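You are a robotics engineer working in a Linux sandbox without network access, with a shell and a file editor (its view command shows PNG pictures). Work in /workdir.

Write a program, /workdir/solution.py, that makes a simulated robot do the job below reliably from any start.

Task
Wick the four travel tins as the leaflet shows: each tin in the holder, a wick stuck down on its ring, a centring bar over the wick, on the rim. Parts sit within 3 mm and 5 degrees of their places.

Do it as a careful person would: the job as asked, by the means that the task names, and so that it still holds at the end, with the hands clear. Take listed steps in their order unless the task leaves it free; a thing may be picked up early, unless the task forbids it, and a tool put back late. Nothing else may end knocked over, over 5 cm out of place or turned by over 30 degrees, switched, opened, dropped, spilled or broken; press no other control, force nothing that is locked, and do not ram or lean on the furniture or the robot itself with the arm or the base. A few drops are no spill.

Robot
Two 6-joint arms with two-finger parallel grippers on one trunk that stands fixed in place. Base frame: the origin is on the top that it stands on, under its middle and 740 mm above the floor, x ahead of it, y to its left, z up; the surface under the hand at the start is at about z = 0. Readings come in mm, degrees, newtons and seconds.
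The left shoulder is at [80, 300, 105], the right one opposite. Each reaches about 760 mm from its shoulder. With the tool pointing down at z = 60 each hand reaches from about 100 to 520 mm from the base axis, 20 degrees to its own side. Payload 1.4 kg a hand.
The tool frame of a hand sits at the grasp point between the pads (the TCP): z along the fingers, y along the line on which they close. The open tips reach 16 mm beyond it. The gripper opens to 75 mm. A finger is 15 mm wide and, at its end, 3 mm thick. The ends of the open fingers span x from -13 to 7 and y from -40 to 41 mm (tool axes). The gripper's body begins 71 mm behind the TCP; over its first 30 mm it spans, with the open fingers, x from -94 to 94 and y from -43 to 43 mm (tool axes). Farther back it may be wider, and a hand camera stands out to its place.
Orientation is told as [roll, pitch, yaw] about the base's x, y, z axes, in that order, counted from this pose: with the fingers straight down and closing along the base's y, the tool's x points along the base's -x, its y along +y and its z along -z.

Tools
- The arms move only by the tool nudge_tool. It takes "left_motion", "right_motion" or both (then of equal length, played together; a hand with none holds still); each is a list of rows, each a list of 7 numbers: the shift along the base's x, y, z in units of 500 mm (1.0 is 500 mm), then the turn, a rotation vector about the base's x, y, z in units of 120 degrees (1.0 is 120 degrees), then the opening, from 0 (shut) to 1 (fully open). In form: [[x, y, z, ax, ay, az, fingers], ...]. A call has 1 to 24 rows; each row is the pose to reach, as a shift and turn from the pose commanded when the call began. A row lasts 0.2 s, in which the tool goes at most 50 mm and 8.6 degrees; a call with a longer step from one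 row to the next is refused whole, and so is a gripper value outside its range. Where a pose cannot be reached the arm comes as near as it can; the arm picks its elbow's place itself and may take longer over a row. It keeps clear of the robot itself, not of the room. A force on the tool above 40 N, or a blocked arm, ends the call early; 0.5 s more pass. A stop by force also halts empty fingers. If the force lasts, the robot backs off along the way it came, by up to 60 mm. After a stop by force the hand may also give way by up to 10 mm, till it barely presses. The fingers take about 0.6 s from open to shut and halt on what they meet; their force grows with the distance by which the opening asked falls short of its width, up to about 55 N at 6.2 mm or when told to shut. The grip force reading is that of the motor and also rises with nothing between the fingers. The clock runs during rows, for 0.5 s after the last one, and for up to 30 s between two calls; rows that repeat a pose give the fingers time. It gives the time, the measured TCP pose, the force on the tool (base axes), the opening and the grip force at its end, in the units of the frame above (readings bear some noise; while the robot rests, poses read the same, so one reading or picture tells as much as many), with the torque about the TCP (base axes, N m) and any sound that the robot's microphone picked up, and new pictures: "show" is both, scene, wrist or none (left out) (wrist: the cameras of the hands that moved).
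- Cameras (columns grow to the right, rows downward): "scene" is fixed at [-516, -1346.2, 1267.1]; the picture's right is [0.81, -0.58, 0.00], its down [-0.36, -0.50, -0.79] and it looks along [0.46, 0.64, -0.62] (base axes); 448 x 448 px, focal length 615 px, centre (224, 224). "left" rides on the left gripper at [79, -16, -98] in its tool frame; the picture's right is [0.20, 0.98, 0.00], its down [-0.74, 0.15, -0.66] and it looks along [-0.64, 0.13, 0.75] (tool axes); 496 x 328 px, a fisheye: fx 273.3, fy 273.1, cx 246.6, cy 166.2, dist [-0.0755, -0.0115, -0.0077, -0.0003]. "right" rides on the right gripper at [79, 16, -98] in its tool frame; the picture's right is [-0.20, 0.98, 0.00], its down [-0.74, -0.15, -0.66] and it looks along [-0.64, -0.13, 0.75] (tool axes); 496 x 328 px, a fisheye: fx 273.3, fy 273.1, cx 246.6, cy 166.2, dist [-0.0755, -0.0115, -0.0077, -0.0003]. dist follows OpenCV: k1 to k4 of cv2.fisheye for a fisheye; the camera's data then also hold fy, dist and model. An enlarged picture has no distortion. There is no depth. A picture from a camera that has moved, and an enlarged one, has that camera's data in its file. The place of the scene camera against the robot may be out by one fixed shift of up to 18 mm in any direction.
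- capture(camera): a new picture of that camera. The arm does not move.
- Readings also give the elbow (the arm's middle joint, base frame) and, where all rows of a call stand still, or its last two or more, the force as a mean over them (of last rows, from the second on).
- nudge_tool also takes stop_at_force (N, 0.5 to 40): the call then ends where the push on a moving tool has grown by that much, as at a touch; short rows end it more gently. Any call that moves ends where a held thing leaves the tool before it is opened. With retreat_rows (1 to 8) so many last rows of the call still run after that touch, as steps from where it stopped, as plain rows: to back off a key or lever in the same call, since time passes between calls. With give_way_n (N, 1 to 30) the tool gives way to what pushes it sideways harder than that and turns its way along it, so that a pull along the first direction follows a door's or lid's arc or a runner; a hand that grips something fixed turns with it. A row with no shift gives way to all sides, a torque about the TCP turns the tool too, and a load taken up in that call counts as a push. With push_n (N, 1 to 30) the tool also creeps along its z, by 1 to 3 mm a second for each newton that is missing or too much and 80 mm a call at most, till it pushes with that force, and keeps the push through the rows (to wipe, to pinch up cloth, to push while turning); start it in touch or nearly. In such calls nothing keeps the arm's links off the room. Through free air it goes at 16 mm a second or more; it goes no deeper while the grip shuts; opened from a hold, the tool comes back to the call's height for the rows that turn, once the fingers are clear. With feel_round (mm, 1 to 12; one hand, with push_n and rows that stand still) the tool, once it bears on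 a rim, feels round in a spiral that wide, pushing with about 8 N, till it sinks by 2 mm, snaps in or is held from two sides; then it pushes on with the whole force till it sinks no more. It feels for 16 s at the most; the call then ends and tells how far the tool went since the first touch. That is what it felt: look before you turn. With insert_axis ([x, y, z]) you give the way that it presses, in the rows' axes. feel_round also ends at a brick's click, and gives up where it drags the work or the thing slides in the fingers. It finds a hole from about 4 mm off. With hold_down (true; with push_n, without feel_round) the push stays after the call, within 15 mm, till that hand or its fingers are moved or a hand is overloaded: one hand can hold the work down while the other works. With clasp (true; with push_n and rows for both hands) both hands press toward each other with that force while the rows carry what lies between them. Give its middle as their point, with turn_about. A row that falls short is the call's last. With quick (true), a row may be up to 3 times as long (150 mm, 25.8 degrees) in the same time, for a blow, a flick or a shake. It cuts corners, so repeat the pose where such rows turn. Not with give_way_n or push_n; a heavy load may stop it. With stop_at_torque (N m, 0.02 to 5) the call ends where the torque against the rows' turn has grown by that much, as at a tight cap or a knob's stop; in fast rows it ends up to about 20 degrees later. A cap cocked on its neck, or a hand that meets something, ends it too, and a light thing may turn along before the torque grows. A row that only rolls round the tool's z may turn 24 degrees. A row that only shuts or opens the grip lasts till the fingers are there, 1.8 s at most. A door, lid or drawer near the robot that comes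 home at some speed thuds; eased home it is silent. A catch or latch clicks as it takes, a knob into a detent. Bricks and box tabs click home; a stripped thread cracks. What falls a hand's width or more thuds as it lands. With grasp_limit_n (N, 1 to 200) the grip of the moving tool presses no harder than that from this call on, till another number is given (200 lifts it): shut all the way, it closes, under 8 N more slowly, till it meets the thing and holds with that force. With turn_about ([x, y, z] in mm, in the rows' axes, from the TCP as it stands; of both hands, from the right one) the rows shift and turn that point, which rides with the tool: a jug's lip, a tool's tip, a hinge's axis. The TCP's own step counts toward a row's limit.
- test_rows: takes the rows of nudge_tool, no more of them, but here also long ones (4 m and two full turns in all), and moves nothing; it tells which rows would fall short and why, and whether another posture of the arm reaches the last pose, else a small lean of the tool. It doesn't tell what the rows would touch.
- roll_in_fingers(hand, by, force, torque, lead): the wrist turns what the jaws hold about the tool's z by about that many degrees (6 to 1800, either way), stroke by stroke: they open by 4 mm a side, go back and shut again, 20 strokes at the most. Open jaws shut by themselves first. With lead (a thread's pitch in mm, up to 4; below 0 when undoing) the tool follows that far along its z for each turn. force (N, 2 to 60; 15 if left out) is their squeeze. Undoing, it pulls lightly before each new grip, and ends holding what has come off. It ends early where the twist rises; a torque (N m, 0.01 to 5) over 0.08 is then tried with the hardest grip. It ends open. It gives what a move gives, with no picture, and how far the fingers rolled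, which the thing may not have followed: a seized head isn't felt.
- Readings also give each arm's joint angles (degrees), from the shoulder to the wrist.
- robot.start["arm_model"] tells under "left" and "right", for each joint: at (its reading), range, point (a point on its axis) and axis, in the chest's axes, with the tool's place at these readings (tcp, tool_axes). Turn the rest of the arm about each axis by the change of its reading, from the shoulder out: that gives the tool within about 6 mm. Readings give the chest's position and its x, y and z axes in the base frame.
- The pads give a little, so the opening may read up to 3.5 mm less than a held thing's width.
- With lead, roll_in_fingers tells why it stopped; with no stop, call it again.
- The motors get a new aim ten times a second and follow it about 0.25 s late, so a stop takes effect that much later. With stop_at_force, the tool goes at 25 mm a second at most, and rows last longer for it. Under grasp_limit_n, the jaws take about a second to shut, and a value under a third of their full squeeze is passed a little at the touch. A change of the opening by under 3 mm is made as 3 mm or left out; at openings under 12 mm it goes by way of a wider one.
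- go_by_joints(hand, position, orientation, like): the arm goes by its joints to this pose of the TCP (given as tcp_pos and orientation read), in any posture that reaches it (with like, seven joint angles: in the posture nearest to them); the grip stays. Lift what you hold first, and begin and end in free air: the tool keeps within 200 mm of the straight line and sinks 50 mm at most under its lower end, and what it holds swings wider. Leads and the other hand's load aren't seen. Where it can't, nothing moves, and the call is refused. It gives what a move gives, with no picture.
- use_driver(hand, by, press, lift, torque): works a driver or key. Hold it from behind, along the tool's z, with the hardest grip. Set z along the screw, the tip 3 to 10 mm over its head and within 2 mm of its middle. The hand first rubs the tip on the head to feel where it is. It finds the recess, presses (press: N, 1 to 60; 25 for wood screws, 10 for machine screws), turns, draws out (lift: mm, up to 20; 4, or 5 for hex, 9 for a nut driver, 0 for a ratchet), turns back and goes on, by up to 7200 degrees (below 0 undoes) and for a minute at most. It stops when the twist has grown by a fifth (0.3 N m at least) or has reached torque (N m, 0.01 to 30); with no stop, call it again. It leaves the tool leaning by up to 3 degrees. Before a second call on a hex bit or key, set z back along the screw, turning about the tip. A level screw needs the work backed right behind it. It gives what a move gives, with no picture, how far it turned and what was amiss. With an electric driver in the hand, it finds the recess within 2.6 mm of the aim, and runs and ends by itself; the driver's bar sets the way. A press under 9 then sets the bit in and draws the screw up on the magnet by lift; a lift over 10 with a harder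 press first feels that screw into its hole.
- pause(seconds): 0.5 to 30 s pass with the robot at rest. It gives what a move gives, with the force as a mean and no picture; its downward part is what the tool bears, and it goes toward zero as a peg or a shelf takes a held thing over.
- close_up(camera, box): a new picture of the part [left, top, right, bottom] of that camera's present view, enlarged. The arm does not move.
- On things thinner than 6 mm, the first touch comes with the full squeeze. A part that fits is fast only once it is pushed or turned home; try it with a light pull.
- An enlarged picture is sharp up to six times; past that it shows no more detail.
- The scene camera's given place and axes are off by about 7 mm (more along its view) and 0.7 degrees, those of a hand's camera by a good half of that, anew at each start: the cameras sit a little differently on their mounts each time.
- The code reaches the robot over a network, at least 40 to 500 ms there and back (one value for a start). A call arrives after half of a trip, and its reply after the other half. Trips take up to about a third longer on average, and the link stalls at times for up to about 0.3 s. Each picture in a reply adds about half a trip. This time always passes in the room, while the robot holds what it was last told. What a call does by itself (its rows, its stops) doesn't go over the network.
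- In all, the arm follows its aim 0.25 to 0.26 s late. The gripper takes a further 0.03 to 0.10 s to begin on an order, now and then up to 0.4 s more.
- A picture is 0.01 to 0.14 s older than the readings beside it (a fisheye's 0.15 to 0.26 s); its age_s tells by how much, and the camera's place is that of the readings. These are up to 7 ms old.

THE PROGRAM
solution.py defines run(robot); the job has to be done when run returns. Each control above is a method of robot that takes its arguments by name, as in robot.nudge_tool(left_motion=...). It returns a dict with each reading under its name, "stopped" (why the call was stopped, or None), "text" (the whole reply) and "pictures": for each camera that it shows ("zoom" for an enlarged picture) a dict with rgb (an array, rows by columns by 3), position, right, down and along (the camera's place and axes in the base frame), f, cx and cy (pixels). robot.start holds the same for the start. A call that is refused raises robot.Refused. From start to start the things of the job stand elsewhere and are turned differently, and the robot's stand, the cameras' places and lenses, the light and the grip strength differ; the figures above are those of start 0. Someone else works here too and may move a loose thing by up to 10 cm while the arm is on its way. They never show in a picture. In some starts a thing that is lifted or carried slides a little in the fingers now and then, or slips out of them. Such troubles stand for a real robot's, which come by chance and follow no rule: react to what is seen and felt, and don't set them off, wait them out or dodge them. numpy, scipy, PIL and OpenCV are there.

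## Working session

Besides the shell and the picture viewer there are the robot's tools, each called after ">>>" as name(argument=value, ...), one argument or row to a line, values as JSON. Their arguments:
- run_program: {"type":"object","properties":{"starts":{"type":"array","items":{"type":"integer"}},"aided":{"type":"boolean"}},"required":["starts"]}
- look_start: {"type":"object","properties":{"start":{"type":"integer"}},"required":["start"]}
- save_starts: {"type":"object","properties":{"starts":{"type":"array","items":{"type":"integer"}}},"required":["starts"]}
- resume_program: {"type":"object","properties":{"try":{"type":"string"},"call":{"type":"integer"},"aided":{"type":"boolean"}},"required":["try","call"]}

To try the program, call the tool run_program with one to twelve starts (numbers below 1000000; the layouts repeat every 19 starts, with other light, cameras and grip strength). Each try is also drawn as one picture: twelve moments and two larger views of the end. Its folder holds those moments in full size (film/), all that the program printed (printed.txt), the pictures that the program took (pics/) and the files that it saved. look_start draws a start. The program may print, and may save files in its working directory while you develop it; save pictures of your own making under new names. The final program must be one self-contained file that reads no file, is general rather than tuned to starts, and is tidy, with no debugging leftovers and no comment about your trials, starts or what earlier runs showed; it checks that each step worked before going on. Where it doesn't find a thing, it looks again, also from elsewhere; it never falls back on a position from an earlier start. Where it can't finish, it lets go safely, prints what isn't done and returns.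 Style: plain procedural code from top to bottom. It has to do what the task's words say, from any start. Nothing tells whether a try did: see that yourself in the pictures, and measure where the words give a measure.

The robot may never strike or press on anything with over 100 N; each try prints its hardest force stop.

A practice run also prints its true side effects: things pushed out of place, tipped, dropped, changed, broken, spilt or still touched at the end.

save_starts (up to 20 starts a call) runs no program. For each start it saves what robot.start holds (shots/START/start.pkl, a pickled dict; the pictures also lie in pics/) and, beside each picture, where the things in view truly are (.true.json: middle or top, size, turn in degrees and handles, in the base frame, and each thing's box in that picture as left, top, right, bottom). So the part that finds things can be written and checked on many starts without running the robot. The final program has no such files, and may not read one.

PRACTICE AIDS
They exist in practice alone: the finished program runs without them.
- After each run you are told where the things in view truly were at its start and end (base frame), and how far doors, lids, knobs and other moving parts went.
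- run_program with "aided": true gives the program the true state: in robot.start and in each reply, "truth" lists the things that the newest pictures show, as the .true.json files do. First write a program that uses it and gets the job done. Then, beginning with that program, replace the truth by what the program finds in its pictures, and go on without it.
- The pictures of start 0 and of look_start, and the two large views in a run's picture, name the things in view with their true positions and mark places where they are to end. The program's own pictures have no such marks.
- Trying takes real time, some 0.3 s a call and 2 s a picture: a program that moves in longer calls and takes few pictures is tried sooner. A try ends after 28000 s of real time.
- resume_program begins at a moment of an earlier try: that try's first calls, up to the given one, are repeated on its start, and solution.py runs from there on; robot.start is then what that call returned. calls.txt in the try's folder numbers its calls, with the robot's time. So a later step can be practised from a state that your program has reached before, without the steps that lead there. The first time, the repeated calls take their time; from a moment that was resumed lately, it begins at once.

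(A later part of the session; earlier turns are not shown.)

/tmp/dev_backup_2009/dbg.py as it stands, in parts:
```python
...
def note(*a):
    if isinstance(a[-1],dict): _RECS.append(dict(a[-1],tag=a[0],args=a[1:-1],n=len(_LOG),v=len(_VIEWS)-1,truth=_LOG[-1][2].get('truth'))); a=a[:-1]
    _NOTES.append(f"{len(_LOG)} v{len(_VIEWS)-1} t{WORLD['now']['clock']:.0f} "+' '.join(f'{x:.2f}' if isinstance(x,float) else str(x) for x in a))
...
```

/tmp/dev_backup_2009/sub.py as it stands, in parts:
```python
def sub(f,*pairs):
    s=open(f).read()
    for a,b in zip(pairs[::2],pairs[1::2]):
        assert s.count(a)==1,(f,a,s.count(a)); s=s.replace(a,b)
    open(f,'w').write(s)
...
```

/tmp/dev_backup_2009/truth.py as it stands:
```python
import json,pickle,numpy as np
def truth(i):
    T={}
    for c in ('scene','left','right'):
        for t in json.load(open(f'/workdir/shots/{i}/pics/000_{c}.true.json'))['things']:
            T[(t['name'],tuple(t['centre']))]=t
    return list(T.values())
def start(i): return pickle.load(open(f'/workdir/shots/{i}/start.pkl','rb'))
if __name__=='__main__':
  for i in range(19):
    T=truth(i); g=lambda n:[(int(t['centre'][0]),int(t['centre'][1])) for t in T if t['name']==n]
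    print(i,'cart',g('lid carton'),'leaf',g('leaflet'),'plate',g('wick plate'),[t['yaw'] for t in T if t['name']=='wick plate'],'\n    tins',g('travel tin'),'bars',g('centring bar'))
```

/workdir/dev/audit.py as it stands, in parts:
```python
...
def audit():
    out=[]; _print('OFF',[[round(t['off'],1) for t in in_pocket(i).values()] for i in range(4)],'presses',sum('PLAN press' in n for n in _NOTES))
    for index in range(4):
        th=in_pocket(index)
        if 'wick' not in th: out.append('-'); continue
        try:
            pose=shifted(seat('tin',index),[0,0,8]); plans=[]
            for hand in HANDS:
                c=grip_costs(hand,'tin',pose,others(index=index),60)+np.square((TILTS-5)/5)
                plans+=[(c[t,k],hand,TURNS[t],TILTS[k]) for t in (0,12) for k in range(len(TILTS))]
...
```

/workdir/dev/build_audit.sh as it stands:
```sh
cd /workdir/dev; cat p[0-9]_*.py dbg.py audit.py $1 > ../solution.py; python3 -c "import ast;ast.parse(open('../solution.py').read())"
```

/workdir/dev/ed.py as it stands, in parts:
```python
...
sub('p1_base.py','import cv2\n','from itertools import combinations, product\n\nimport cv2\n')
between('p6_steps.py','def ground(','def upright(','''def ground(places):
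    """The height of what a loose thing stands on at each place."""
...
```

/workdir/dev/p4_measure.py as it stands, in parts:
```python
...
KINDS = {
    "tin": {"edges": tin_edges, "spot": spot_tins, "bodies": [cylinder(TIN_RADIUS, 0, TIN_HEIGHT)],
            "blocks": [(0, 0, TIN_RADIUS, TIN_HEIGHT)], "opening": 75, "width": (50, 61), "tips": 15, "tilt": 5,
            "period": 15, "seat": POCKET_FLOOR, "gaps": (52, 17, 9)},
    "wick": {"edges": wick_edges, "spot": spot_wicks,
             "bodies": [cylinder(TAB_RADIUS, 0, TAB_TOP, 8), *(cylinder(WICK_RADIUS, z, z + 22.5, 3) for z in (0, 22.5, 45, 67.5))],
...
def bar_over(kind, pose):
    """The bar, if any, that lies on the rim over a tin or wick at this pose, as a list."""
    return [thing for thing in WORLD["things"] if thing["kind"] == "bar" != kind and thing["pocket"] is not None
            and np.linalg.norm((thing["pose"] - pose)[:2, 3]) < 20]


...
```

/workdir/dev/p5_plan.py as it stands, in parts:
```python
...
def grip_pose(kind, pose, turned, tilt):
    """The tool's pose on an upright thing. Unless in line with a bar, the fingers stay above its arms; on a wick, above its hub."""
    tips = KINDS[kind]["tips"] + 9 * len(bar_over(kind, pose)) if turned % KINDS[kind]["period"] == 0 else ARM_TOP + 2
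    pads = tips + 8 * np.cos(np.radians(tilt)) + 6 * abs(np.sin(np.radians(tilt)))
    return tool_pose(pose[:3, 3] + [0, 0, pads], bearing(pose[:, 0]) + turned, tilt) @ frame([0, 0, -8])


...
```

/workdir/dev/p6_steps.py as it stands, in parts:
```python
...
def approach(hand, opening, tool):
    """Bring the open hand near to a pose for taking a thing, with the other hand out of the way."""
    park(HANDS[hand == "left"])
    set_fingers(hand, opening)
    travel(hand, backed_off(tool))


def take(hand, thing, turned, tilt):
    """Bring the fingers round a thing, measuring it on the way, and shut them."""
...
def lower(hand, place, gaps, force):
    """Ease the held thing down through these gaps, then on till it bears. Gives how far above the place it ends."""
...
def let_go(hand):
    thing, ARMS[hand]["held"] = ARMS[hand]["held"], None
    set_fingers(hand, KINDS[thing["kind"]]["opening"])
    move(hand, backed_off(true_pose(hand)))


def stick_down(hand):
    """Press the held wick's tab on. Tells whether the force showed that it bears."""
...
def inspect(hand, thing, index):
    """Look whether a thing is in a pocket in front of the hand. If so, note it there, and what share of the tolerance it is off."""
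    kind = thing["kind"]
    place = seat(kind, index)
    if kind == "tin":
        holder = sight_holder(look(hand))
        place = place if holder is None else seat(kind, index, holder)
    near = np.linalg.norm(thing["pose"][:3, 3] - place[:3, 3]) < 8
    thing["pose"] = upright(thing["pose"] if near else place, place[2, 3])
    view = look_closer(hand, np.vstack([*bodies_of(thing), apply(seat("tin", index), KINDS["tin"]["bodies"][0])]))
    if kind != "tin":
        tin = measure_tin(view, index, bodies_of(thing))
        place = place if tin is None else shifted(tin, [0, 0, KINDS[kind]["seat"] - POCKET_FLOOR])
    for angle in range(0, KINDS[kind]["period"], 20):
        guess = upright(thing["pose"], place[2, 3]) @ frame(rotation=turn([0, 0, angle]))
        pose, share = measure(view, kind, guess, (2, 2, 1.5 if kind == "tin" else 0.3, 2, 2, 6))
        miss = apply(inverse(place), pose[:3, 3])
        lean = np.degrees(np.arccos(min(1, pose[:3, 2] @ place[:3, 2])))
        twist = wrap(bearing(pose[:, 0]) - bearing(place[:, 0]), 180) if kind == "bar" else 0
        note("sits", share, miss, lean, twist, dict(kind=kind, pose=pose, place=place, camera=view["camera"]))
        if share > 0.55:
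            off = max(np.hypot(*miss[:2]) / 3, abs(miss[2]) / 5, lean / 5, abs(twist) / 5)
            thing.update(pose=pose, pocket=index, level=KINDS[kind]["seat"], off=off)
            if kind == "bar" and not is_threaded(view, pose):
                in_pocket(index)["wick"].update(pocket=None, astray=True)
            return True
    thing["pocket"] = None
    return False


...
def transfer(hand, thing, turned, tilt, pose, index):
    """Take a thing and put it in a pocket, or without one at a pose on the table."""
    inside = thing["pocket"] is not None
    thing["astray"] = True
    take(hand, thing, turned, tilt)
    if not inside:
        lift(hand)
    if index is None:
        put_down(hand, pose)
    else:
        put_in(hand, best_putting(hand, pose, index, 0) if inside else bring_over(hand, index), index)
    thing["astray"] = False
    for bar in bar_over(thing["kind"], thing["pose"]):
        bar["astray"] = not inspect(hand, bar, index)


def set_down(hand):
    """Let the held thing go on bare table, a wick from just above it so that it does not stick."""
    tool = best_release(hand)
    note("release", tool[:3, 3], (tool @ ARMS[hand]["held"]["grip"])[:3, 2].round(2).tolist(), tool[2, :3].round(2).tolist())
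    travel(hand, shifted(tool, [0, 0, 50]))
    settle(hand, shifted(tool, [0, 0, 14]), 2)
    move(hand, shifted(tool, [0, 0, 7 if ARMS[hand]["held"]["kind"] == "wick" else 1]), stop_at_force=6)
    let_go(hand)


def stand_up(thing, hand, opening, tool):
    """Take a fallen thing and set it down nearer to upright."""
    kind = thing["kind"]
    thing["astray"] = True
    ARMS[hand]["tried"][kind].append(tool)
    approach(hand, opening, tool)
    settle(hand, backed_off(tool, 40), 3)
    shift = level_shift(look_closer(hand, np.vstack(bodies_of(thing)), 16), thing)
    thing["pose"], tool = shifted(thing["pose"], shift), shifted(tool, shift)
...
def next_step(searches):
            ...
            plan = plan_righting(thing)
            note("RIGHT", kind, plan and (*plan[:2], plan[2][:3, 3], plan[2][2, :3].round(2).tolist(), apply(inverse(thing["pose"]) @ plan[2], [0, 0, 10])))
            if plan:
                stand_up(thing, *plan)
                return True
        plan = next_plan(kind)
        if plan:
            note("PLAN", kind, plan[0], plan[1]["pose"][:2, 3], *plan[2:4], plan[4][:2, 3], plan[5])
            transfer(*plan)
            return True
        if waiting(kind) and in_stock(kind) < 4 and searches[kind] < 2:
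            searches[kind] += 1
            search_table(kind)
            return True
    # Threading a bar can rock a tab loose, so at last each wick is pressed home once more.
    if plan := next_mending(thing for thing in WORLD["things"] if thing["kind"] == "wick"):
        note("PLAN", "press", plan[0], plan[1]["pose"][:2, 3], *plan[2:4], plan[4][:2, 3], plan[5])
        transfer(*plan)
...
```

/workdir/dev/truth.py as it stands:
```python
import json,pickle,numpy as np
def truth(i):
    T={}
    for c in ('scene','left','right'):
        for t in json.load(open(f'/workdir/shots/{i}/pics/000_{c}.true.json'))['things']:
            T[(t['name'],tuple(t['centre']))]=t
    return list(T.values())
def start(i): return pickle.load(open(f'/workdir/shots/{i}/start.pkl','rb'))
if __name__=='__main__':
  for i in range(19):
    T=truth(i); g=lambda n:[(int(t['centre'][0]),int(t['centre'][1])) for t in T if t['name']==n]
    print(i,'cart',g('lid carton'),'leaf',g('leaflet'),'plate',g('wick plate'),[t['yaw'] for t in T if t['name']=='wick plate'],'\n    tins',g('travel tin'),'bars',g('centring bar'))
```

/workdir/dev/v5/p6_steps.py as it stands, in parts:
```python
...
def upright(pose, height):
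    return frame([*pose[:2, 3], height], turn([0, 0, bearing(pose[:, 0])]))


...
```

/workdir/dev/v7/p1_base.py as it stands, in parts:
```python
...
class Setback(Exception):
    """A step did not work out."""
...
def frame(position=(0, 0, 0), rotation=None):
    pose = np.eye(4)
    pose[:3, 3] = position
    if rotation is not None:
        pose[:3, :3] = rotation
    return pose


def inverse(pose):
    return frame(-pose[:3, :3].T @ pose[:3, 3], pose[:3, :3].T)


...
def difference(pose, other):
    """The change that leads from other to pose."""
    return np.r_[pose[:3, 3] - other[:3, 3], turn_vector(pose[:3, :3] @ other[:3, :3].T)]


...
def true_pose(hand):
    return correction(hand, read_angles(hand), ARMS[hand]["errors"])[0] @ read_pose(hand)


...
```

>>> run_program(
  starts=[160,161,163],
  aided=true,
)

```text
start 160: the program ran to its end; ended at 3048 s after 1957 calls; force stops 0; side effects: none; picture: runs/040_start160/film.png
truly, at the start (base frame, mm): travel tin middle [137.0, -59.0, 19.0], turned 167.0 degrees; tabbed wick middle [463.0, -143.0, 51.0], turned 91.0 degrees; centring bar middle [445.0, -412.0, 11.0], turned -18.0 degrees; travel tin middle [378.0, 87.0, 19.0], turned 75.0 degrees; tabbed wick middle [463.0, -191.0, 51.0], turned 91.0 degrees; centring bar middle [399.0, -277.0, 11.0], turned 92.0 degrees; travel tin middle [507.0, 210.0, 19.0], turned 62.0 degrees; tabbed wick middle [464.0, -239.0, 51.0], turned 91.0 degrees; centring bar middle [283.0, -423.0, 11.0], turned -137.0 degrees; travel tin middle [233.0, 81.0, 19.0], turned 86.0 degrees; tabbed wick middle [465.0, -287.0, 51.0], turned 91.0 degrees; centring bar middle [184.0, -526.0, 11.0], turned 78.0 degrees; wick plate middle [459.0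, -215.0, 3.0], turned -89.0 degrees; wick spool middle [630.0, 325.0, 40.0], turned 90.0 degrees; leaflet middle [612.0, -156.0, 133.0], turned -90.0 degrees; lid carton middle [630.0, -655.0, 40.0], turned -97.0 degrees
truly, at the end (base frame, mm): travel tin middle [332.0, -456.0, 19.0], turned 118.0 degrees; tabbed wick middle [195.0, -500.0, 49.0], turned -31.0 degrees; centring bar middle [195.0, -500.0, 42.0], turned -56.0 degrees; travel tin middle [279.0, -578.0, 19.0], turned 1.0 degrees; tabbed wick middle [279.0, -578.0, 49.0], turned -65.0 degrees; centring bar middle [123.0, -598.0, 11.0], turned 174.0 degrees; travel tin middle [196.0, -500.0, 19.0], turned -6.0 degrees; tabbed wick middle [336.0, -454.0, 48.0], turned -15.0 degrees; centring bar middle [336.0, -454.0, 43.0], turned 166.0 degrees; travel tin middle [158.0, -1.0, 19.0], turned 96.0 degrees; centring bar middle [179.0, -1.0, 42.0], turned -106.0 degrees; mould tube middle [340.0, 810.0, 45.0], turned 90.0 degrees; mould tube middle [340.0, 880.0, 45.0], turned 90.0 degrees; wick plate middle [459.0, -215.0, 3.0], turned -89.0 degrees; mould tube middle [408.0, 845.0, 45.0], turned 90.0 degrees
66 Trying again: the tin is not where it was.
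392 Trying again: the wick is not seen in the fingers as it was taken.
523 Trying again: the wick is not seen in the fingers as it was taken.
733 Trying again: the wick is not seen in the fingers as it was taken.
841 Trying again: the wick is not seen in the fingers as it was taken.
950 Trying again: the wick is not where it was.
1235 Trying again: the wick is not seen in the fingers as it was taken.
1346 Trying again: the wick is not where it was.
1362 Trying again: the wick is not seen in the fingers as it was taken.
1373 Trying again: the bar is not where it was.
1378 Trying again: the bar is not where it was.
1383 Trying again: the bar is not where it was.
1392 Trying again: the bar is not where it was.
1396 Trying again: the bar is not where it was.
1404 Trying again: the bar is not where it was.
1539 Trying again: the wick is not where it was.
1557 Trying again: the wick is not seen in the fingers as it was taken.
1669 Trying again: the wick is not where it was.
1684 Trying again: the wick is not seen in the fingers as it was taken.
1795 Trying again: the wick is not seen in the fingers as it was taken.
1862 Not done: the wick in pocket 1 may not be stuck down; the wick in pocket 2 may not be stuck down; the wick in pocket 3 may not be stuck down; pocket 4 has no bar.
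OFF [[np.float64(0.2), np.float64(0.4), np.float64(0.2)], [np.float64(0.4), np.float64(0.4), np.float64(0.4)], [np.float64(0.2), np.float64(0.1), np.float64(0.3)], [np.float64(0.3), np.float64(0.6)]] presses 13
AUDIT 74/77/74 d37 | 74/77/74 d38 | stuck | stuck
clock 3048.1 calls 1957 views 447 cpu 576

start 161: the program ran to its end; ended at 3578 s after 1940 calls; force stops 0; side effects: none; picture: runs/040_start161/film.png
truly, at the start (base frame, mm): travel tin middle [183.0, -130.0, 19.0], turned 104.0 degrees; tabbed wick middle [434.0, -92.0, 51.0], turned 98.0 degrees; centring bar middle [271.0, -563.0, 11.0], turned 55.0 degrees; travel tin middle [174.0, 213.0, 19.0], turned 7.0 degrees; tabbed wick middle [440.0, -140.0, 51.0], turned 98.0 degrees; centring bar middle [423.0, -490.0, 11.0], turned 58.0 degrees; travel tin middle [204.0, 68.0, 19.0], turned 69.0 degrees; tabbed wick middle [447.0, -188.0, 51.0], turned 98.0 degrees; centring bar middle [437.0, -362.0, 11.0], turned -127.0 degrees; travel tin middle [313.0, 210.0, 19.0], turned 48.0 degrees; tabbed wick middle [454.0, -235.0, 51.0], turned 98.0 degrees; centring bar middle [178.0, -268.0, 11.0], turned 152.0 degrees; wick plate middle [439.0, -164.0, 3.0], turned -82.0 degrees; leaflet middle [611.0, -181.0, 133.0], turned -89.0 degrees; wick spool middle [630.0, 325.0, 40.0], turned 90.0 degrees; lid carton middle [630.0, -655.0, 40.0], turned -97.0 degrees
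truly, at the end (base frame, mm): travel tin middle [325.0, -476.0, 19.0], turned 11.0 degrees; tabbed wick middle [203.0, -39.0, 49.0], turned 86.0 degrees; centring bar middle [248.0, -556.0, 43.0], turned 123.0 degrees; travel tin middle [124.0, -595.0, 19.0], turned -130.0 degrees; tabbed wick middle [247.0, -556.0, 47.0], turned -147.0 degrees; centring bar middle [204.0, -39.0, 42.0], turned 64.0 degrees; travel tin middle [244.0, -557.0, 19.0], turned -31.0 degrees; tabbed wick middle [125.0, -594.0, 49.0], turned 37.0 degrees; centring bar middle [124.0, -594.0, 42.0], turned -80.0 degrees; travel tin middle [185.0, -35.0, 19.0], turned 82.0 degrees; tabbed wick middle [326.0, -479.0, 49.0], turned 112.0 degrees; centring bar middle [326.0, -479.0, 43.0], turned -25.0 degrees; mould tube middle [340.0, 810.0, 45.0], turned 90.0 degrees; mould tube middle [340.0, 880.0, 45.0], turned 90.0 degrees; mould tube middle [408.0, 845.0, 45.0], turned 90.0 degrees
362 Trying again: the wick is not seen in the fingers as it was taken.
487 Trying again: the wick is not seen in the fingers as it was taken.
592 Trying again: the wick is not seen in the fingers as it was taken.
702 Trying again: the wick is not seen in the fingers as it was taken.
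865 Trying again: the wick is not where it was.
885 Trying again: the wick is not seen in the fingers as it was taken.
985 Trying again: the wick is not seen in the fingers as it was taken.
1120 Trying again: the wick is not seen in the fingers as it was taken.
1249 Trying again: the wick is not where it was.
1509 Trying again: the wick is not where it was.
1524 Trying again: the wick is not where it was.
1540 Trying again: the wick is not where it was.
1554 Trying again: the wick is not seen in the fingers as it was taken.
1648 Trying again: the wick is not seen in the fingers as it was taken.
1749 Trying again: the wick is not seen in the fingers as it was taken.
1845 Not done: the wick in pocket 1 may not be stuck down; the wick in pocket 2 may not be stuck down; the wick in pocket 3 may not be stuck down; the wick in pocket 4 may not be stuck down.
OFF [[np.float64(0.2), np.float64(0.2), np.float64(0.7)], [np.float64(0.2), np.float64(0.3), np.float64(0.0)], [np.float64(0.1), np.float64(0.1), np.float64(0.2)], [np.float64(0.3), np.float64(0.2), np.float64(0.3)]] presses 16
AUDIT 73/76/73 d37 | 73/76/73 d37 | 73/76/73 d37 | stuck
clock 3577.7 calls 1940 views 467 cpu 592

start 163: the program ran to its end; ended at 3606 s after 1963 calls; force stops 0; side effects: none; picture: runs/040_start163/film.png
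truly, at the start (base frame, mm): travel tin middle [136.0, 73.0, 19.0], turned -114.0 degrees; tabbed wick middle [470.0, -57.0, 51.0], turned 79.0 degrees; centring bar middle [339.0, -458.0, 11.0], turned 171.0 degrees; travel tin middle [557.0, 113.0, 19.0], turned -158.0 degrees; tabbed wick middle [461.0, -104.0, 51.0], turned 79.0 degrees; centring bar middle [222.0, -436.0, 11.0], turned -151.0 degrees; travel tin middle [360.0, 175.0, 19.0], turned -170.0 degrees; tabbed wick middle [451.0, -151.0, 51.0], turned 79.0 degrees; centring bar middle [434.0, -312.0, 11.0], turned 33.0 degrees; travel tin middle [240.0, 57.0, 19.0], turned 56.0 degrees; tabbed wick middle [442.0, -198.0, 51.0], turned 79.0 degrees; centring bar middle [364.0, -579.0, 11.0], turned 78.0 degrees; wick plate middle [451.0, -127.0, 3.0], turned -101.0 degrees; leaflet middle [619.0, -175.0, 133.0], turned -90.0 degrees; wick spool middle [630.0, 325.0, 40.0], turned 90.0 degrees; lid carton middle [630.0, -655.0, 40.0], turned -97.0 degrees
truly, at the end (base frame, mm): travel tin middle [282.0, -525.0, 19.0], turned 82.0 degrees; tabbed wick middle [380.0, -486.0, 50.0], turned 104.0 degrees; centring bar middle [295.0, -504.0, 43.0], turned -47.0 degrees; travel tin middle [383.0, -468.0, 19.0], turned 161.0 degrees; tabbed wick middle [194.0, -72.0, 50.0], turned -150.0 degrees; centring bar middle [194.0, -73.0, 42.0], turned -116.0 degrees; travel tin middle [179.0, -61.0, 19.0], turned -130.0 degrees; tabbed wick middle [295.0, -504.0, 48.0], turned -46.0 degrees; centring bar middle [140.0, -600.0, 11.0], turned -75.0 degrees; travel tin middle [320.0, -220.0, 25.0], turned -4.0 degrees; tabbed wick middle [319.0, -221.0, 55.0], turned -64.0 degrees; centring bar middle [379.0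, -486.0, 42.0], turned 149.0 degrees; mould tube middle [340.0, 880.0, 45.0], turned 90.0 degrees; mould tube middle [408.0, 845.0, 45.0], turned 90.0 degrees
388 Trying again: the wick is not seen in the fingers as it was taken.
489 Trying again: the wick is not seen in the fingers as it was taken.
592 Trying again: the wick is not seen in the fingers as it was taken.
696 Trying again: the wick is not seen in the fingers as it was taken.
834 Trying again: the wick is not seen in the fingers as it was taken.
900 Trying again: the wick is not seen in the fingers as it was taken.
1002 Trying again: the wick is not seen in the fingers as it was taken.
1137 Trying again: the wick is not seen in the fingers as it was taken.
1244 Trying again: the wick is not seen in the fingers as it was taken.
1377 Trying again: the wick is not seen in the fingers as it was taken.
1474 Trying again: the wick is not seen in the fingers as it was taken.
1624 Trying again: the wick is not seen in the fingers as it was taken.
1734 Trying again: the wick is not where it was.
1743 Trying again: the wick is not where it was.
1762 Trying again: the wick is not seen in the fingers as it was taken.
1865 Trying again: the wick is not seen in the fingers as it was taken.
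1884 Not done: the wick in pocket 1 may not be stuck down; pocket 2 has no wick; pocket 2 has no bar.
OFF [[np.float64(0.1), np.float64(0.6), np.float64(0.4)], [np.float64(0.1)], [np.float64(0.4), np.float64(0.4), np.float64(0.5)], [np.float64(0.2), np.float64(0.3), np.float64(0.3)]] presses 18
AUDIT 72/75/72 d37 | - | 73/76/73 d37 | 72/75/72 d37
clock 3605.8 calls 1963 views 430 cpu 453
```

```bash
cd /workdir/dev; export OMP_NUM_THREADS=1 OPENBLAS_NUM_THREADS=1; for s in 160 161 163; do grep -A9 -m1 'PLAN press' ../runs/040_start$s/notes.txt | cut -c1-130; done; cat show.py mont.py | head -60
```

```text
383 v106 t512 PLAN press right [318.5 -44.4] 105 11 [319.7 -45.1] 3
384 v106 t514 travel 0.11
386 v107 t516 size_up 0.78 [ 0.4  0.4  0.1  0.   0.8 -0.3]
389 v108 t519 size_up 0.76 [-0.7  0.3  0.2  0.   0.6  0.4]
392 v109 t524 held 0 [ 2.  -1.   0.4  0.2  0.6 -2.2]
392 v109 t524 held 0 [ 4.4 -1.4 -0.9  0.3  2.3 -3.1]
392 v109 t524 PRINT Trying again: the wick is not seen in the fingers as it was taken.
395 v109 t528 travel 0.12
397 v110 t531 size_up 0.82 [-0.7 -0.6  0.  -0.2 -0.4  0.5]
400 v111 t534 size_up 0.85 [-0.9  1.5 -0.5 -0.4 -0.4  0.1]
351 v97 t560 PLAN press right [ 314.3 -134.7] 105 11 [ 315. -135.] 2
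352 v97 t564 travel 0.17
356 v98 t570 size_up 0.87 [ 0.1 -0.3  1.6 -0.   0.1 -0.2]
359 v99 t574 size_up 0.76 [-0.   0.7  0.7 -0.1  0.1 -0.1]
362 v100 t580 held 0 [ 1.5 -0.1  0.4  0.   0.5 -0.2]
362 v100 t580 held 0 [ 5.8 -1.2 -0.7  0.2  3.7 -4.2]
362 v100 t580 PRINT Trying again: the wick is not seen in the fingers as it was taken.
365 v100 t586 travel 0.17
367 v101 t588 size_up 0.87 [ 0.3 -0.4 -0.2 -0.1 -0.  -0.2]
370 v102 t592 size_up 0.85 [-1.   0.9  1.7 -0.2  0.3  0.2]
376 v98 t595 PLAN press right [ 308.3 -214.4] 105 11 [ 306.6 -215. ] 1
377 v98 t598 travel 0.00
381 v99 t605 size_up 0.96 [-1.4  0.2  0.6 -0.2  0.4  0.9]
384 v100 t609 size_up 0.81 [ 0.6 -0.3  0.7 -0.1  0.4 -0.5]
388 v101 t617 held 0 [ 0.1 -0.5 -0.   0.1  0.  -1.1]
388 v101 t617 held 0 [ 0.2 -0.4 -0.1  0.1  0.2 -1. ]
388 v101 t617 PRINT Trying again: the wick is not seen in the fingers as it was taken.
391 v101 t622 travel 0.00
393 v102 t624 size_up 0.87 [-1.5 -0.9  0.6 -0.2  0.  -1.4]
396 v103 t629 size_up 0.85 [ 0.8  1.1 -0.7 -0.1 -0.4  0.4]
from off import *
def setup(run):
    m=load(); D=views('/workdir/runs/'+run); init(m,int(run.split('start')[1])); m.WORLD.update(D['world'])
    for h in m.HANDS: m.ARMS[h].update(D['arms'][h]); m.ARMS[h]['held']=None
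    return m,D
def use(m,v): m.ARMS[v['hand']]['mount']=v['mount']; m.ARMS[v['hand']]['errors']=v['errors']; m.WORLD['things']=[dict({'fallen':False},**t) for t in v['things']]
def edges(m,v,kind,p): return m.apply(p,np.vstack([e[0] for e in m.KINDS[kind]['edges'](m.apply(m.inverse(p),v['camera'][:3,3]))]))
if __name__=='__main__':
    ims=[]; cols=3
    for a in sys.argv[1:]:
        if 'start' in a: m,D=setup(a); continue
        if a[0]=='c': cols=int(a[1:]); continue
        v=D['views'][int(a.rstrip('r'))]; use(m,v); sc=400/v['rgb'].shape[1]; im=cv2.resize(v['rgb'][:,:,::-1],None,fx=sc,fy=sc,interpolation=cv2.INTER_AREA)
        if a[-1]!='r':
            for t in v['things']: dots(m,v,edges(m,v,t['kind'],t['pose'])[::2],im,sc)
        cv2.putText(im,a,(3,14),0,0.5,(0,255,255),1); ims.append(im)
    mont(ims,cols)
import cv2,numpy as np,glob,sys
def mont(ims,cols,out='/workdir/pics/z.png',size=None):
    if size: ims=[cv2.resize(i,size,interpolation=cv2.INTER_AREA) for i in ims]
    H=max(i.shape[0] for i in ims); W=max(i.shape[1] for i in ims)
    ims=[cv2.copyMakeBorder(i,0,H-i.shape[0],0,W-i.shape[1],cv2.BORDER_CONSTANT) for i in ims]
    while len(ims)%cols: ims.append(ims[0]*0)
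    cv2.imwrite(out,np.vstack([np.hstack(ims[r:r+cols]) for r in range(0,len(ims),cols)]))
if __name__=='__main__':
    fs=sorted(glob.glob(sys.argv[1])); cols=int(sys.argv[2])
    if len(sys.argv)>3: fs=eval('fs['+sys.argv[3]+']')
    ims=[]
    for f in fs:
        i=cv2.imread(f); cv2.putText(i,f.split('/')[-1][:-4],(3,14),0,0.5,(0,255,255),1); ims.append(i)
    mont(ims,cols)
```

```bash
cd /workdir/dev; sed -n 1,135p p2_edges.py
```

```text
# ---------------------------------------------------------------- fitting shapes to edges

# How an edge shows: colour weights, and whether it is a step down outwards or any step.
WOOD_EDGE = (0.8, 0.2, 0.0, "down")
HOLE_EDGE = (-0.8, -0.2, 0.0, "down")
RIM_EDGE = (0.0, 0.2, 0.8, "down")
LIGHT_EDGE = (0.33, 0.33, 0.33, "down")
DARK_EDGE = (-0.33, -0.33, -0.33, "down")
ORANGE_EDGE = (0.7, -0.9, 0.0, "down")
ANY_EDGE = (1.0, 1.0, 1.0, "any")


def circle(centre, radius, count, look_as):
    angle = (np.arange(count) + 0.5) * 2 * np.pi / count
    outward = np.c_[np.cos(angle), np.sin(angle), np.zeros(count)]
    return centre + radius * outward, np.cross([0, 0, 1], outward), look_as


def line(start, end, count, look_as):
    start, end = np.array(start, float), np.array(end, float)
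    share = (np.arange(count)[:, None] + 0.5) / count
    return start + share * (end - start), np.tile(unit(end - start), (count, 1)), look_as


def rectangle(half_x, half_y, height, spacing, look_as):
    corners = np.array([[half_x, -half_y, height], [half_x, half_y, height], [-half_x, half_y, height], [-half_x, -half_y, height]])
    return [line(a, b, int(np.linalg.norm(b - a) / spacing), look_as) for a, b in zip(corners, np.roll(corners, -1, 0))]


def only(edge, keep):
    return edge[0][keep], edge[1][keep], edge[2]


def outline_mask(view, bodies, grow=3):
    """Mask of the picture's parts that these convex sets of points cover."""
    mask = np.zeros(view["rgb"].shape[:2], np.uint8)
    for body in bodies:
        points = apply(inverse(view["camera"]), body)
        if points[:, 2].max() > 10:
            places = np.clip(pixels(view, points), -3000, 3000)
            cv2.fillConvexPoly(mask, cv2.convexHull(np.round(places - 0.5).astype(np.int32)), 1)
    return cv2.dilate(mask, np.ones((2 * grow + 1, 2 * grow + 1), np.uint8)) > 0


def cylinder(radius, low, high, count=16):
    return np.vstack([circle([0, 0, z], radius, count, None)[0] for z in (low, high)])


def hand_mask(view):
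    """Where the hand's own fingers and body, or the lens's rim, hide the room."""
    hand = view["hand"]
    tool = view["camera"] @ inverse(ARMS[hand]["mount"])
    half = view["opening"] / 2
    sections = [(16, -3, 6.5, 3), (-4, -13, 7.5, 8), (-30, -30, 9, 21), (-52, -45, 10, 32), (-71, -58, 10, 32)]
    bodies = []
    for side in (-1, 1):
        rings = [[(x, side * (half + y), z) for x in (back, front) for y in (0, thick)] for z, back, front, thick in sections]
        bodies += [apply(tool, a + b) for a, b in zip(rings, rings[1:])]
    bodies += [apply(tool, [(x, y, z) for x in (-60, 15) for y in (edge, edge + 20) for z in (-69, -95)]) for edge in range(-60, 60, 20)]
    mask = outline_mask(view, bodies, int(round(view["f"] / 130)))
    if view.get("model") == "fisheye":
        rows, columns = np.indices(mask.shape)
        mask |= np.hypot(columns - view["cx"], rows - view["cy"]) > 246
    return mask


def joined(edges):
    """The points, tangents and looks of all these edges."""
    looks = [edge[2] for edge in edges for _ in edge[0]]
    return np.vstack([edge[0] for edge in edges]), np.vstack([edge[1] for edge in edges]), looks


def edges_in_picture(view, points, tangents):
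    """For edge points in the camera's frame, their places and the directions along and across the edge."""
    places = pixels(view, points)
    along = unit(pixels(view, points + 0.1 * tangents) - places)
    return places, along, along[..., ::-1] * [-1, 1]


def colours_at(image, places):
    return np.stack([sample(image[..., channel], places) for channel in range(3)], -1)


def edge_strength(steps, looks):
    """How well colour steps, in one row for each edge point, fit the edges' looks."""
    weights, any_step = np.array([each[:3] for each in looks]), np.array([each[3] == "any" for each in looks])
    return np.where(any_step[:, None], np.linalg.norm(steps, axis=-1) / 1.7, (steps * weights[:, None]).sum(-1))


def rough_fits(view, edges, poses, blur):
    """How near the edges come to those of the blurred picture, at each of many poses in the camera's frame."""
    points, tangents, looks = joined(edges)
    turns = poses[:, :3, :3].transpose(0, 2, 1)
    places, _, outward = edges_in_picture(view, points @ turns + poses[:, None, :3, 3], tangents @ turns)
    image = cv2.GaussianBlur(view["image"], (0, 0), blur)
    steps = colours_at(image, places - blur * outward) - colours_at(image, places + blur * outward)
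    return np.tanh(abs(edge_strength(steps.transpose(1, 0, 2), looks)) / (0.25 * image.mean())).mean(0)


def find_edges(view, points, tangents, looks, reach, hidden):
    """For each model point (in the camera's frame), the picture's edge nearest across it."""
    places, along, outward = edges_in_picture(view, points, tangents)
    offsets = np.arange(-reach - 2, reach + 2.01, 0.5)
    grid = places[:, None] + outward[:, None] * offsets[:, None]
    profile = sum(colours_at(view["image"], grid + k * along[:, None]) for k in (-1.2, 0, 1.2)) / 3
    response = edge_strength(profile[:, 2:-6] - profile[:, 6:-2], looks)
    offsets = offsets[4:-4]
    peak = np.zeros(response.shape, bool)
    peak[:, 1:-1] = (response[:, 1:-1] >= response[:, :-2]) & (response[:, 1:-1] > response[:, 2:])
    peak &= sample(hidden.astype(np.uint8), grid[:, 4:-4]) == 0
    best = np.clip(np.where(peak, response * np.exp(-0.7 * (offsets / reach) ** 2), 0).argmax(1), 1, len(offsets) - 2)
    rows = np.arange(len(points))
    before, at, after = (response[rows, best + k] for k in (-1, 0, 1))
    offset = offsets[best] + 0.25 * np.clip((before - after) / np.minimum(before - 2 * at + after, -1e-6), -1, 1)
    visible = in_picture(view, places, 4) & (points[:, 2] > 10) & (sample(hidden.astype(np.uint8), places) == 0)
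    found = visible & peak[rows, best] & (at > 2 + 0.04 * profile.mean((1, 2)))
    return places + outward * offset[:, None], outward, found, visible


def fit_shape(view, edges, placing, spread, reaches, hidden, start=None, noise=1.2):
    """Find the parameters with which placing(parameters) puts the edges, in the camera's frame, on those of the picture.

    spread is the parameters' covariance beforehand. Gives the parameters, the information that the picture adds,
    the number of edge points that agree and their share of the visible ones."""
    points, tangents, looks = joined(edges)
    prior = np.linalg.inv(spread)
    values = np.zeros(len(prior)) if start is None else np.array(start, float)
    for reach in reaches:
        pose = placing(values)
        targets, outward, found, visible = find_edges(view, apply(pose, points), tangents @ pose[:3, :3].T, looks, reach, hidden)

        def misses(values):
            return ((pixels(view, apply(placing(values), points[found])) - targets[found]) * outward[found]).sum(1)
```

```bash
cd /workdir/dev; export OMP_NUM_THREADS=1 OPENBLAS_NUM_THREADS=1; cat off.py; python3 show.py 040_start160 107 108 109 040_start161 98r 99r 100r
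```

```text
"""offline helpers"""
import sys,pickle,types,glob,time,numpy as np,cv2
from truth import start,truth
from mont import mont
from scipy.ndimage import gaussian_filter
def load(parts=None):
    parts=parts or sorted(glob.glob('/workdir/dev/p[0-9]_*.py'))
    m=types.ModuleType('sol'); exec(compile(''.join(open(p).read() for p in parts),'sol','exec'),m.__dict__); m.note=print; return m
def init(m,S):
    st=start(S%19); m.WORLD.clear(); m.WORLD.update(robot=types.SimpleNamespace(start=st),now=st,things=[],plate=m.frame([0,0,-1000]))
    for h in m.HANDS: m.set_up_arm(h)
def views(path):
    D=pickle.load(open(path+'/log.pkl','rb'))
    for v in D['views']:
        if v['rgb'].ndim<3: v['rgb']=cv2.imdecode(v['rgb'],1)
        v['image']=gaussian_filter(v['rgb'].astype(np.float32),(.6,.6,0)); v.pop('classes',None)
    return D
def dots(m,view,P,im=None,sc=1.5,col=(255,0,255)):
    if im is None: im=cv2.resize(view['rgb'][:,:,::-1],None,fx=sc,fy=sc,interpolation=cv2.INTER_CUBIC)
    for q in m.project(view,P):
        if np.all(np.abs(q)<3000): cv2.circle(im,(int((q[0]*sc-.5)*16),int((q[1]*sc-.5)*16)),14,col,-1,cv2.LINE_AA,4)
    return im
PAL=np.array([[60,130,40],[200,200,200],[60,170,210],[0,0,0],[0,0,0]],np.float32)
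def paint(sh): return np.clip(sh[...,:5]@PAL+(1-sh[...,5:])*[90,0,60],0,255).astype(np.uint8)
np.set_printoptions(suppress=True,linewidth=200,precision=2)
```

View /workdir/pics/z.png

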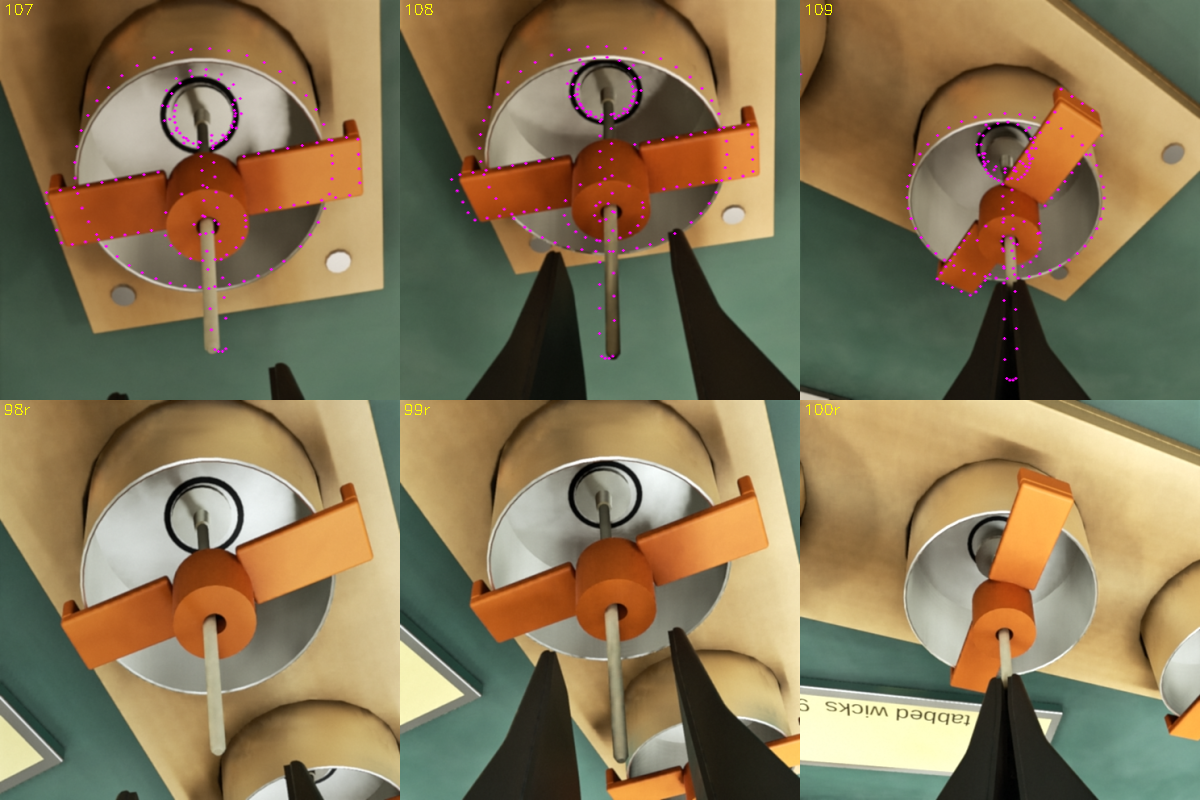

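```bash
cd /workdir/dev; python3 - <<'E'
from sub import *
sub('p6_steps.py',
'''    thing["astray"] = False
    for bar in bar_over(thing["kind"], thing["pose"]):
        bar["astray"] = not inspect(hand, bar, index)
''','''    thing["astray"] = False


def press_home(hand, wick, turned, tilt, place, index):
    """Take a wick above its bar and press it down, with its tab shifted to the ring's middle if it stands off."""
    wick["astray"] = True
    approach(hand, KINDS["wick"]["opening"], grip_pose("wick", wick["pose"], turned, tilt))
    if not inspect(hand, wick, index):
        raise Setback("the wick is not seen under its bar")
    take(hand, wick, turned, tilt)
    held = upright(true_pose(hand) @ wick["grip"], wick["pose"][2, 3])
    place = frame(wick["pose"][:3, 3] - wick["miss"] * [1, 1, 0], held[:3, :3])
    wick["grip"] = inverse(true_pose(hand)) @ held
    note("press", difference(held, place), dict(kind="wick", pose=held, place=place))
    if np.linalg.norm(difference(held, place)) > 1.3:
        lower(hand, place, (4, 4, 2), 8)
    else:
        lower(hand, held, (), 8)
    wick["stuck"] = stick_down(hand)
    let_go(hand)
    for thing in (wick, *bar_over("wick", place)):
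        thing["astray"] = not inspect(hand, thing, index)
''',
'''off=off)
''','''off=off, miss=(pose - place)[:3, 3])
''',
'''        transfer(*plan)
    return bool(plan)''','''        press_home(*plan)
    return bool(plan)''')
sub('audit.py',"round(t['off'],1) for","round(float(t['off']),1) for")
E
sh build_audit.sh
```

```text
(no output)
```

>>> run_program(
  starts=[161],
  aided=true,
)

```text
start 161: the program ran to its end; ended at 1007 s after 610 calls; force stops 0; side effects: none; picture: runs/041_start161/film.png
truly, at the start (base frame, mm): travel tin middle [183.0, -130.0, 19.0], turned 104.0 degrees; tabbed wick middle [434.0, -92.0, 51.0], turned 98.0 degrees; centring bar middle [271.0, -563.0, 11.0], turned 55.0 degrees; travel tin middle [174.0, 213.0, 19.0], turned 7.0 degrees; tabbed wick middle [440.0, -140.0, 51.0], turned 98.0 degrees; centring bar middle [423.0, -490.0, 11.0], turned 58.0 degrees; travel tin middle [204.0, 68.0, 19.0], turned 69.0 degrees; tabbed wick middle [447.0, -188.0, 51.0], turned 98.0 degrees; centring bar middle [437.0, -362.0, 11.0], turned -127.0 degrees; travel tin middle [313.0, 210.0, 19.0], turned 48.0 degrees; tabbed wick middle [454.0, -235.0, 51.0], turned 98.0 degrees; centring bar middle [178.0, -268.0, 11.0], turned 152.0 degrees; wick plate middle [439.0, -164.0, 3.0], turned -82.0 degrees; leaflet middle [611.0, -181.0, 133.0], turned -89.0 degrees; wick spool middle [630.0, 325.0, 40.0], turned 90.0 degrees; lid carton middle [630.0, -655.0, 40.0], turned -97.0 degrees
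truly, at the end (base frame, mm): travel tin middle [324.0, -476.0, 19.0], turned 10.0 degrees; tabbed wick middle [182.0, -34.0, 49.0], turned 146.0 degrees; centring bar middle [183.0, -34.0, 42.0], turned -114.0 degrees; travel tin middle [184.0, -34.0, 19.0], turned 54.0 degrees; tabbed wick middle [238.0, -545.0, 48.0], turned -12.0 degrees; centring bar middle [238.0, -545.0, 43.0], turned -54.0 degrees; travel tin middle [228.0, -552.0, 19.0], turned -41.0 degrees; tabbed wick middle [105.0, -596.0, 49.0], turned 2.0 degrees; centring bar middle [104.0, -596.0, 42.0], turned 99.0 degrees; travel tin middle [104.0, -596.0, 19.0], turned -78.0 degrees; tabbed wick middle [324.0, -482.0, 49.0], turned 53.0 degrees; centring bar middle [324.0, -482.0, 42.0], turned 145.0 degrees
120 Trying again: the tin slipped out of the fingers.
512 All four tins are wicked.
OFF [[0.2, 0.3, 0.4], [0.1, 0.4, 0.3], [0.3, 0.4, 0.1], [0.4, 0.4, 0.3]] presses 5
AUDIT 73/76/73 d37 | stuck | stuck | stuck
clock 1006.8 calls 610 views 146 cpu 104
```

```bash
cd /workdir/dev; export OMP_NUM_THREADS=1 OPENBLAS_NUM_THREADS=1; n=$(grep -m1 'PLAN press' ../runs/041_start161/notes.txt | cut -d' ' -f1); grep -E 'PLAN press| press|stick|AUDIT|lower' ../runs/041_start161/notes.txt | awk -v n=$n '$1>=n' | cut -c1-120
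```

```text
387 v108 t627 PLAN press right [ 315.1 -135.7] 90 11 [ 315. -135.] 2
398 v111 t647 press [ 0.4 -2.   0.   0.   0.   0. ]
402 v111 t652 lower True [-0.9 -0.1 -0.3 -0.1  0.2 -0.2] [0.1, 0.2, -0.3]
403 v111 t653 stick [-0.4, 0.3, 4.9]
404 v111 t654 stick [1.0, 1.1, 10.7]
408 v113 t657 PLAN press left [316.7 -46.3] 285 11 [315. -45.] 3
422 v116 t688 press [ 0.6 -0.7  0.   0.   0.   0. ]
423 v116 t689 lower True [ 0.   0.2 -0.5 -0.1 -0.1  0. ] [-0.6, 0.8, 0.2]
424 v116 t691 stick [0.6, -1.0, 4.3]
425 v116 t692 stick [0.9, -1.3, 5.9]
426 v116 t694 stick [1.4, -1.1, 8.3]
450 v121 t732 lower True [ 0.1  0.2 -1.4  0.1 -0.2  0.1] [-1.0, -0.3, -0.4]
453 v122 t735 PLAN press right [314.6 -46.4] 105 11 [315. -45.] 3
464 v125 t755 press [-1.8 -0.7  0.   0.   0.   0. ]
468 v125 t759 lower True [ 0.1  0.7 -0.   0.1 -0.1 -0. ] [-1.1, -1.6, 0.0]
469 v125 t761 stick [0.8, 1.4, 5.9]
470 v125 t762 stick [0.5, 1.0, 10.0]
474 v127 t765 PLAN press right [ 313.8 -223.8] 120 11 [ 315. -225.] 1
482 v130 t780 press [-1.8 -0.7  0.   0.   0.   0. ]
486 v130 t784 lower True [-0.6 -0.5 -0.2  0.1 -0.1 -0. ] [-1.8, 0.1, 0.5]
487 v130 t786 stick [1.2, -0.3, 7.0]
488 v130 t787 stick [0.3, 0.0, 13.7]
492 v132 t790 PLAN press right [ 314.4 -314.9] 75 11 [ 315. -315.] 0
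500 v135 t804 press [-0.1 -1.7  0.   0.   0.   0. ]
504 v135 t809 lower True [-0.4 -0.1 -0.4  0.  -0.1 -0.4] [-0.6, 1.0, 2.4]
505 v135 t810 stick [-0.1, 0.1, 6.7]
506 v135 t812 stick [0.2, -0.1, 11.6]
531 v139 t854 AUDIT 0 6/6/6 73/76/73 37
553 v141 t896 AUDIT 1 6/6/6 73/73/73 29
576 v143 t940 AUDIT 2 7/7/7 73/73/72 31
602 v145 t990 AUDIT 3 6/6/6 72/72/72 30
```

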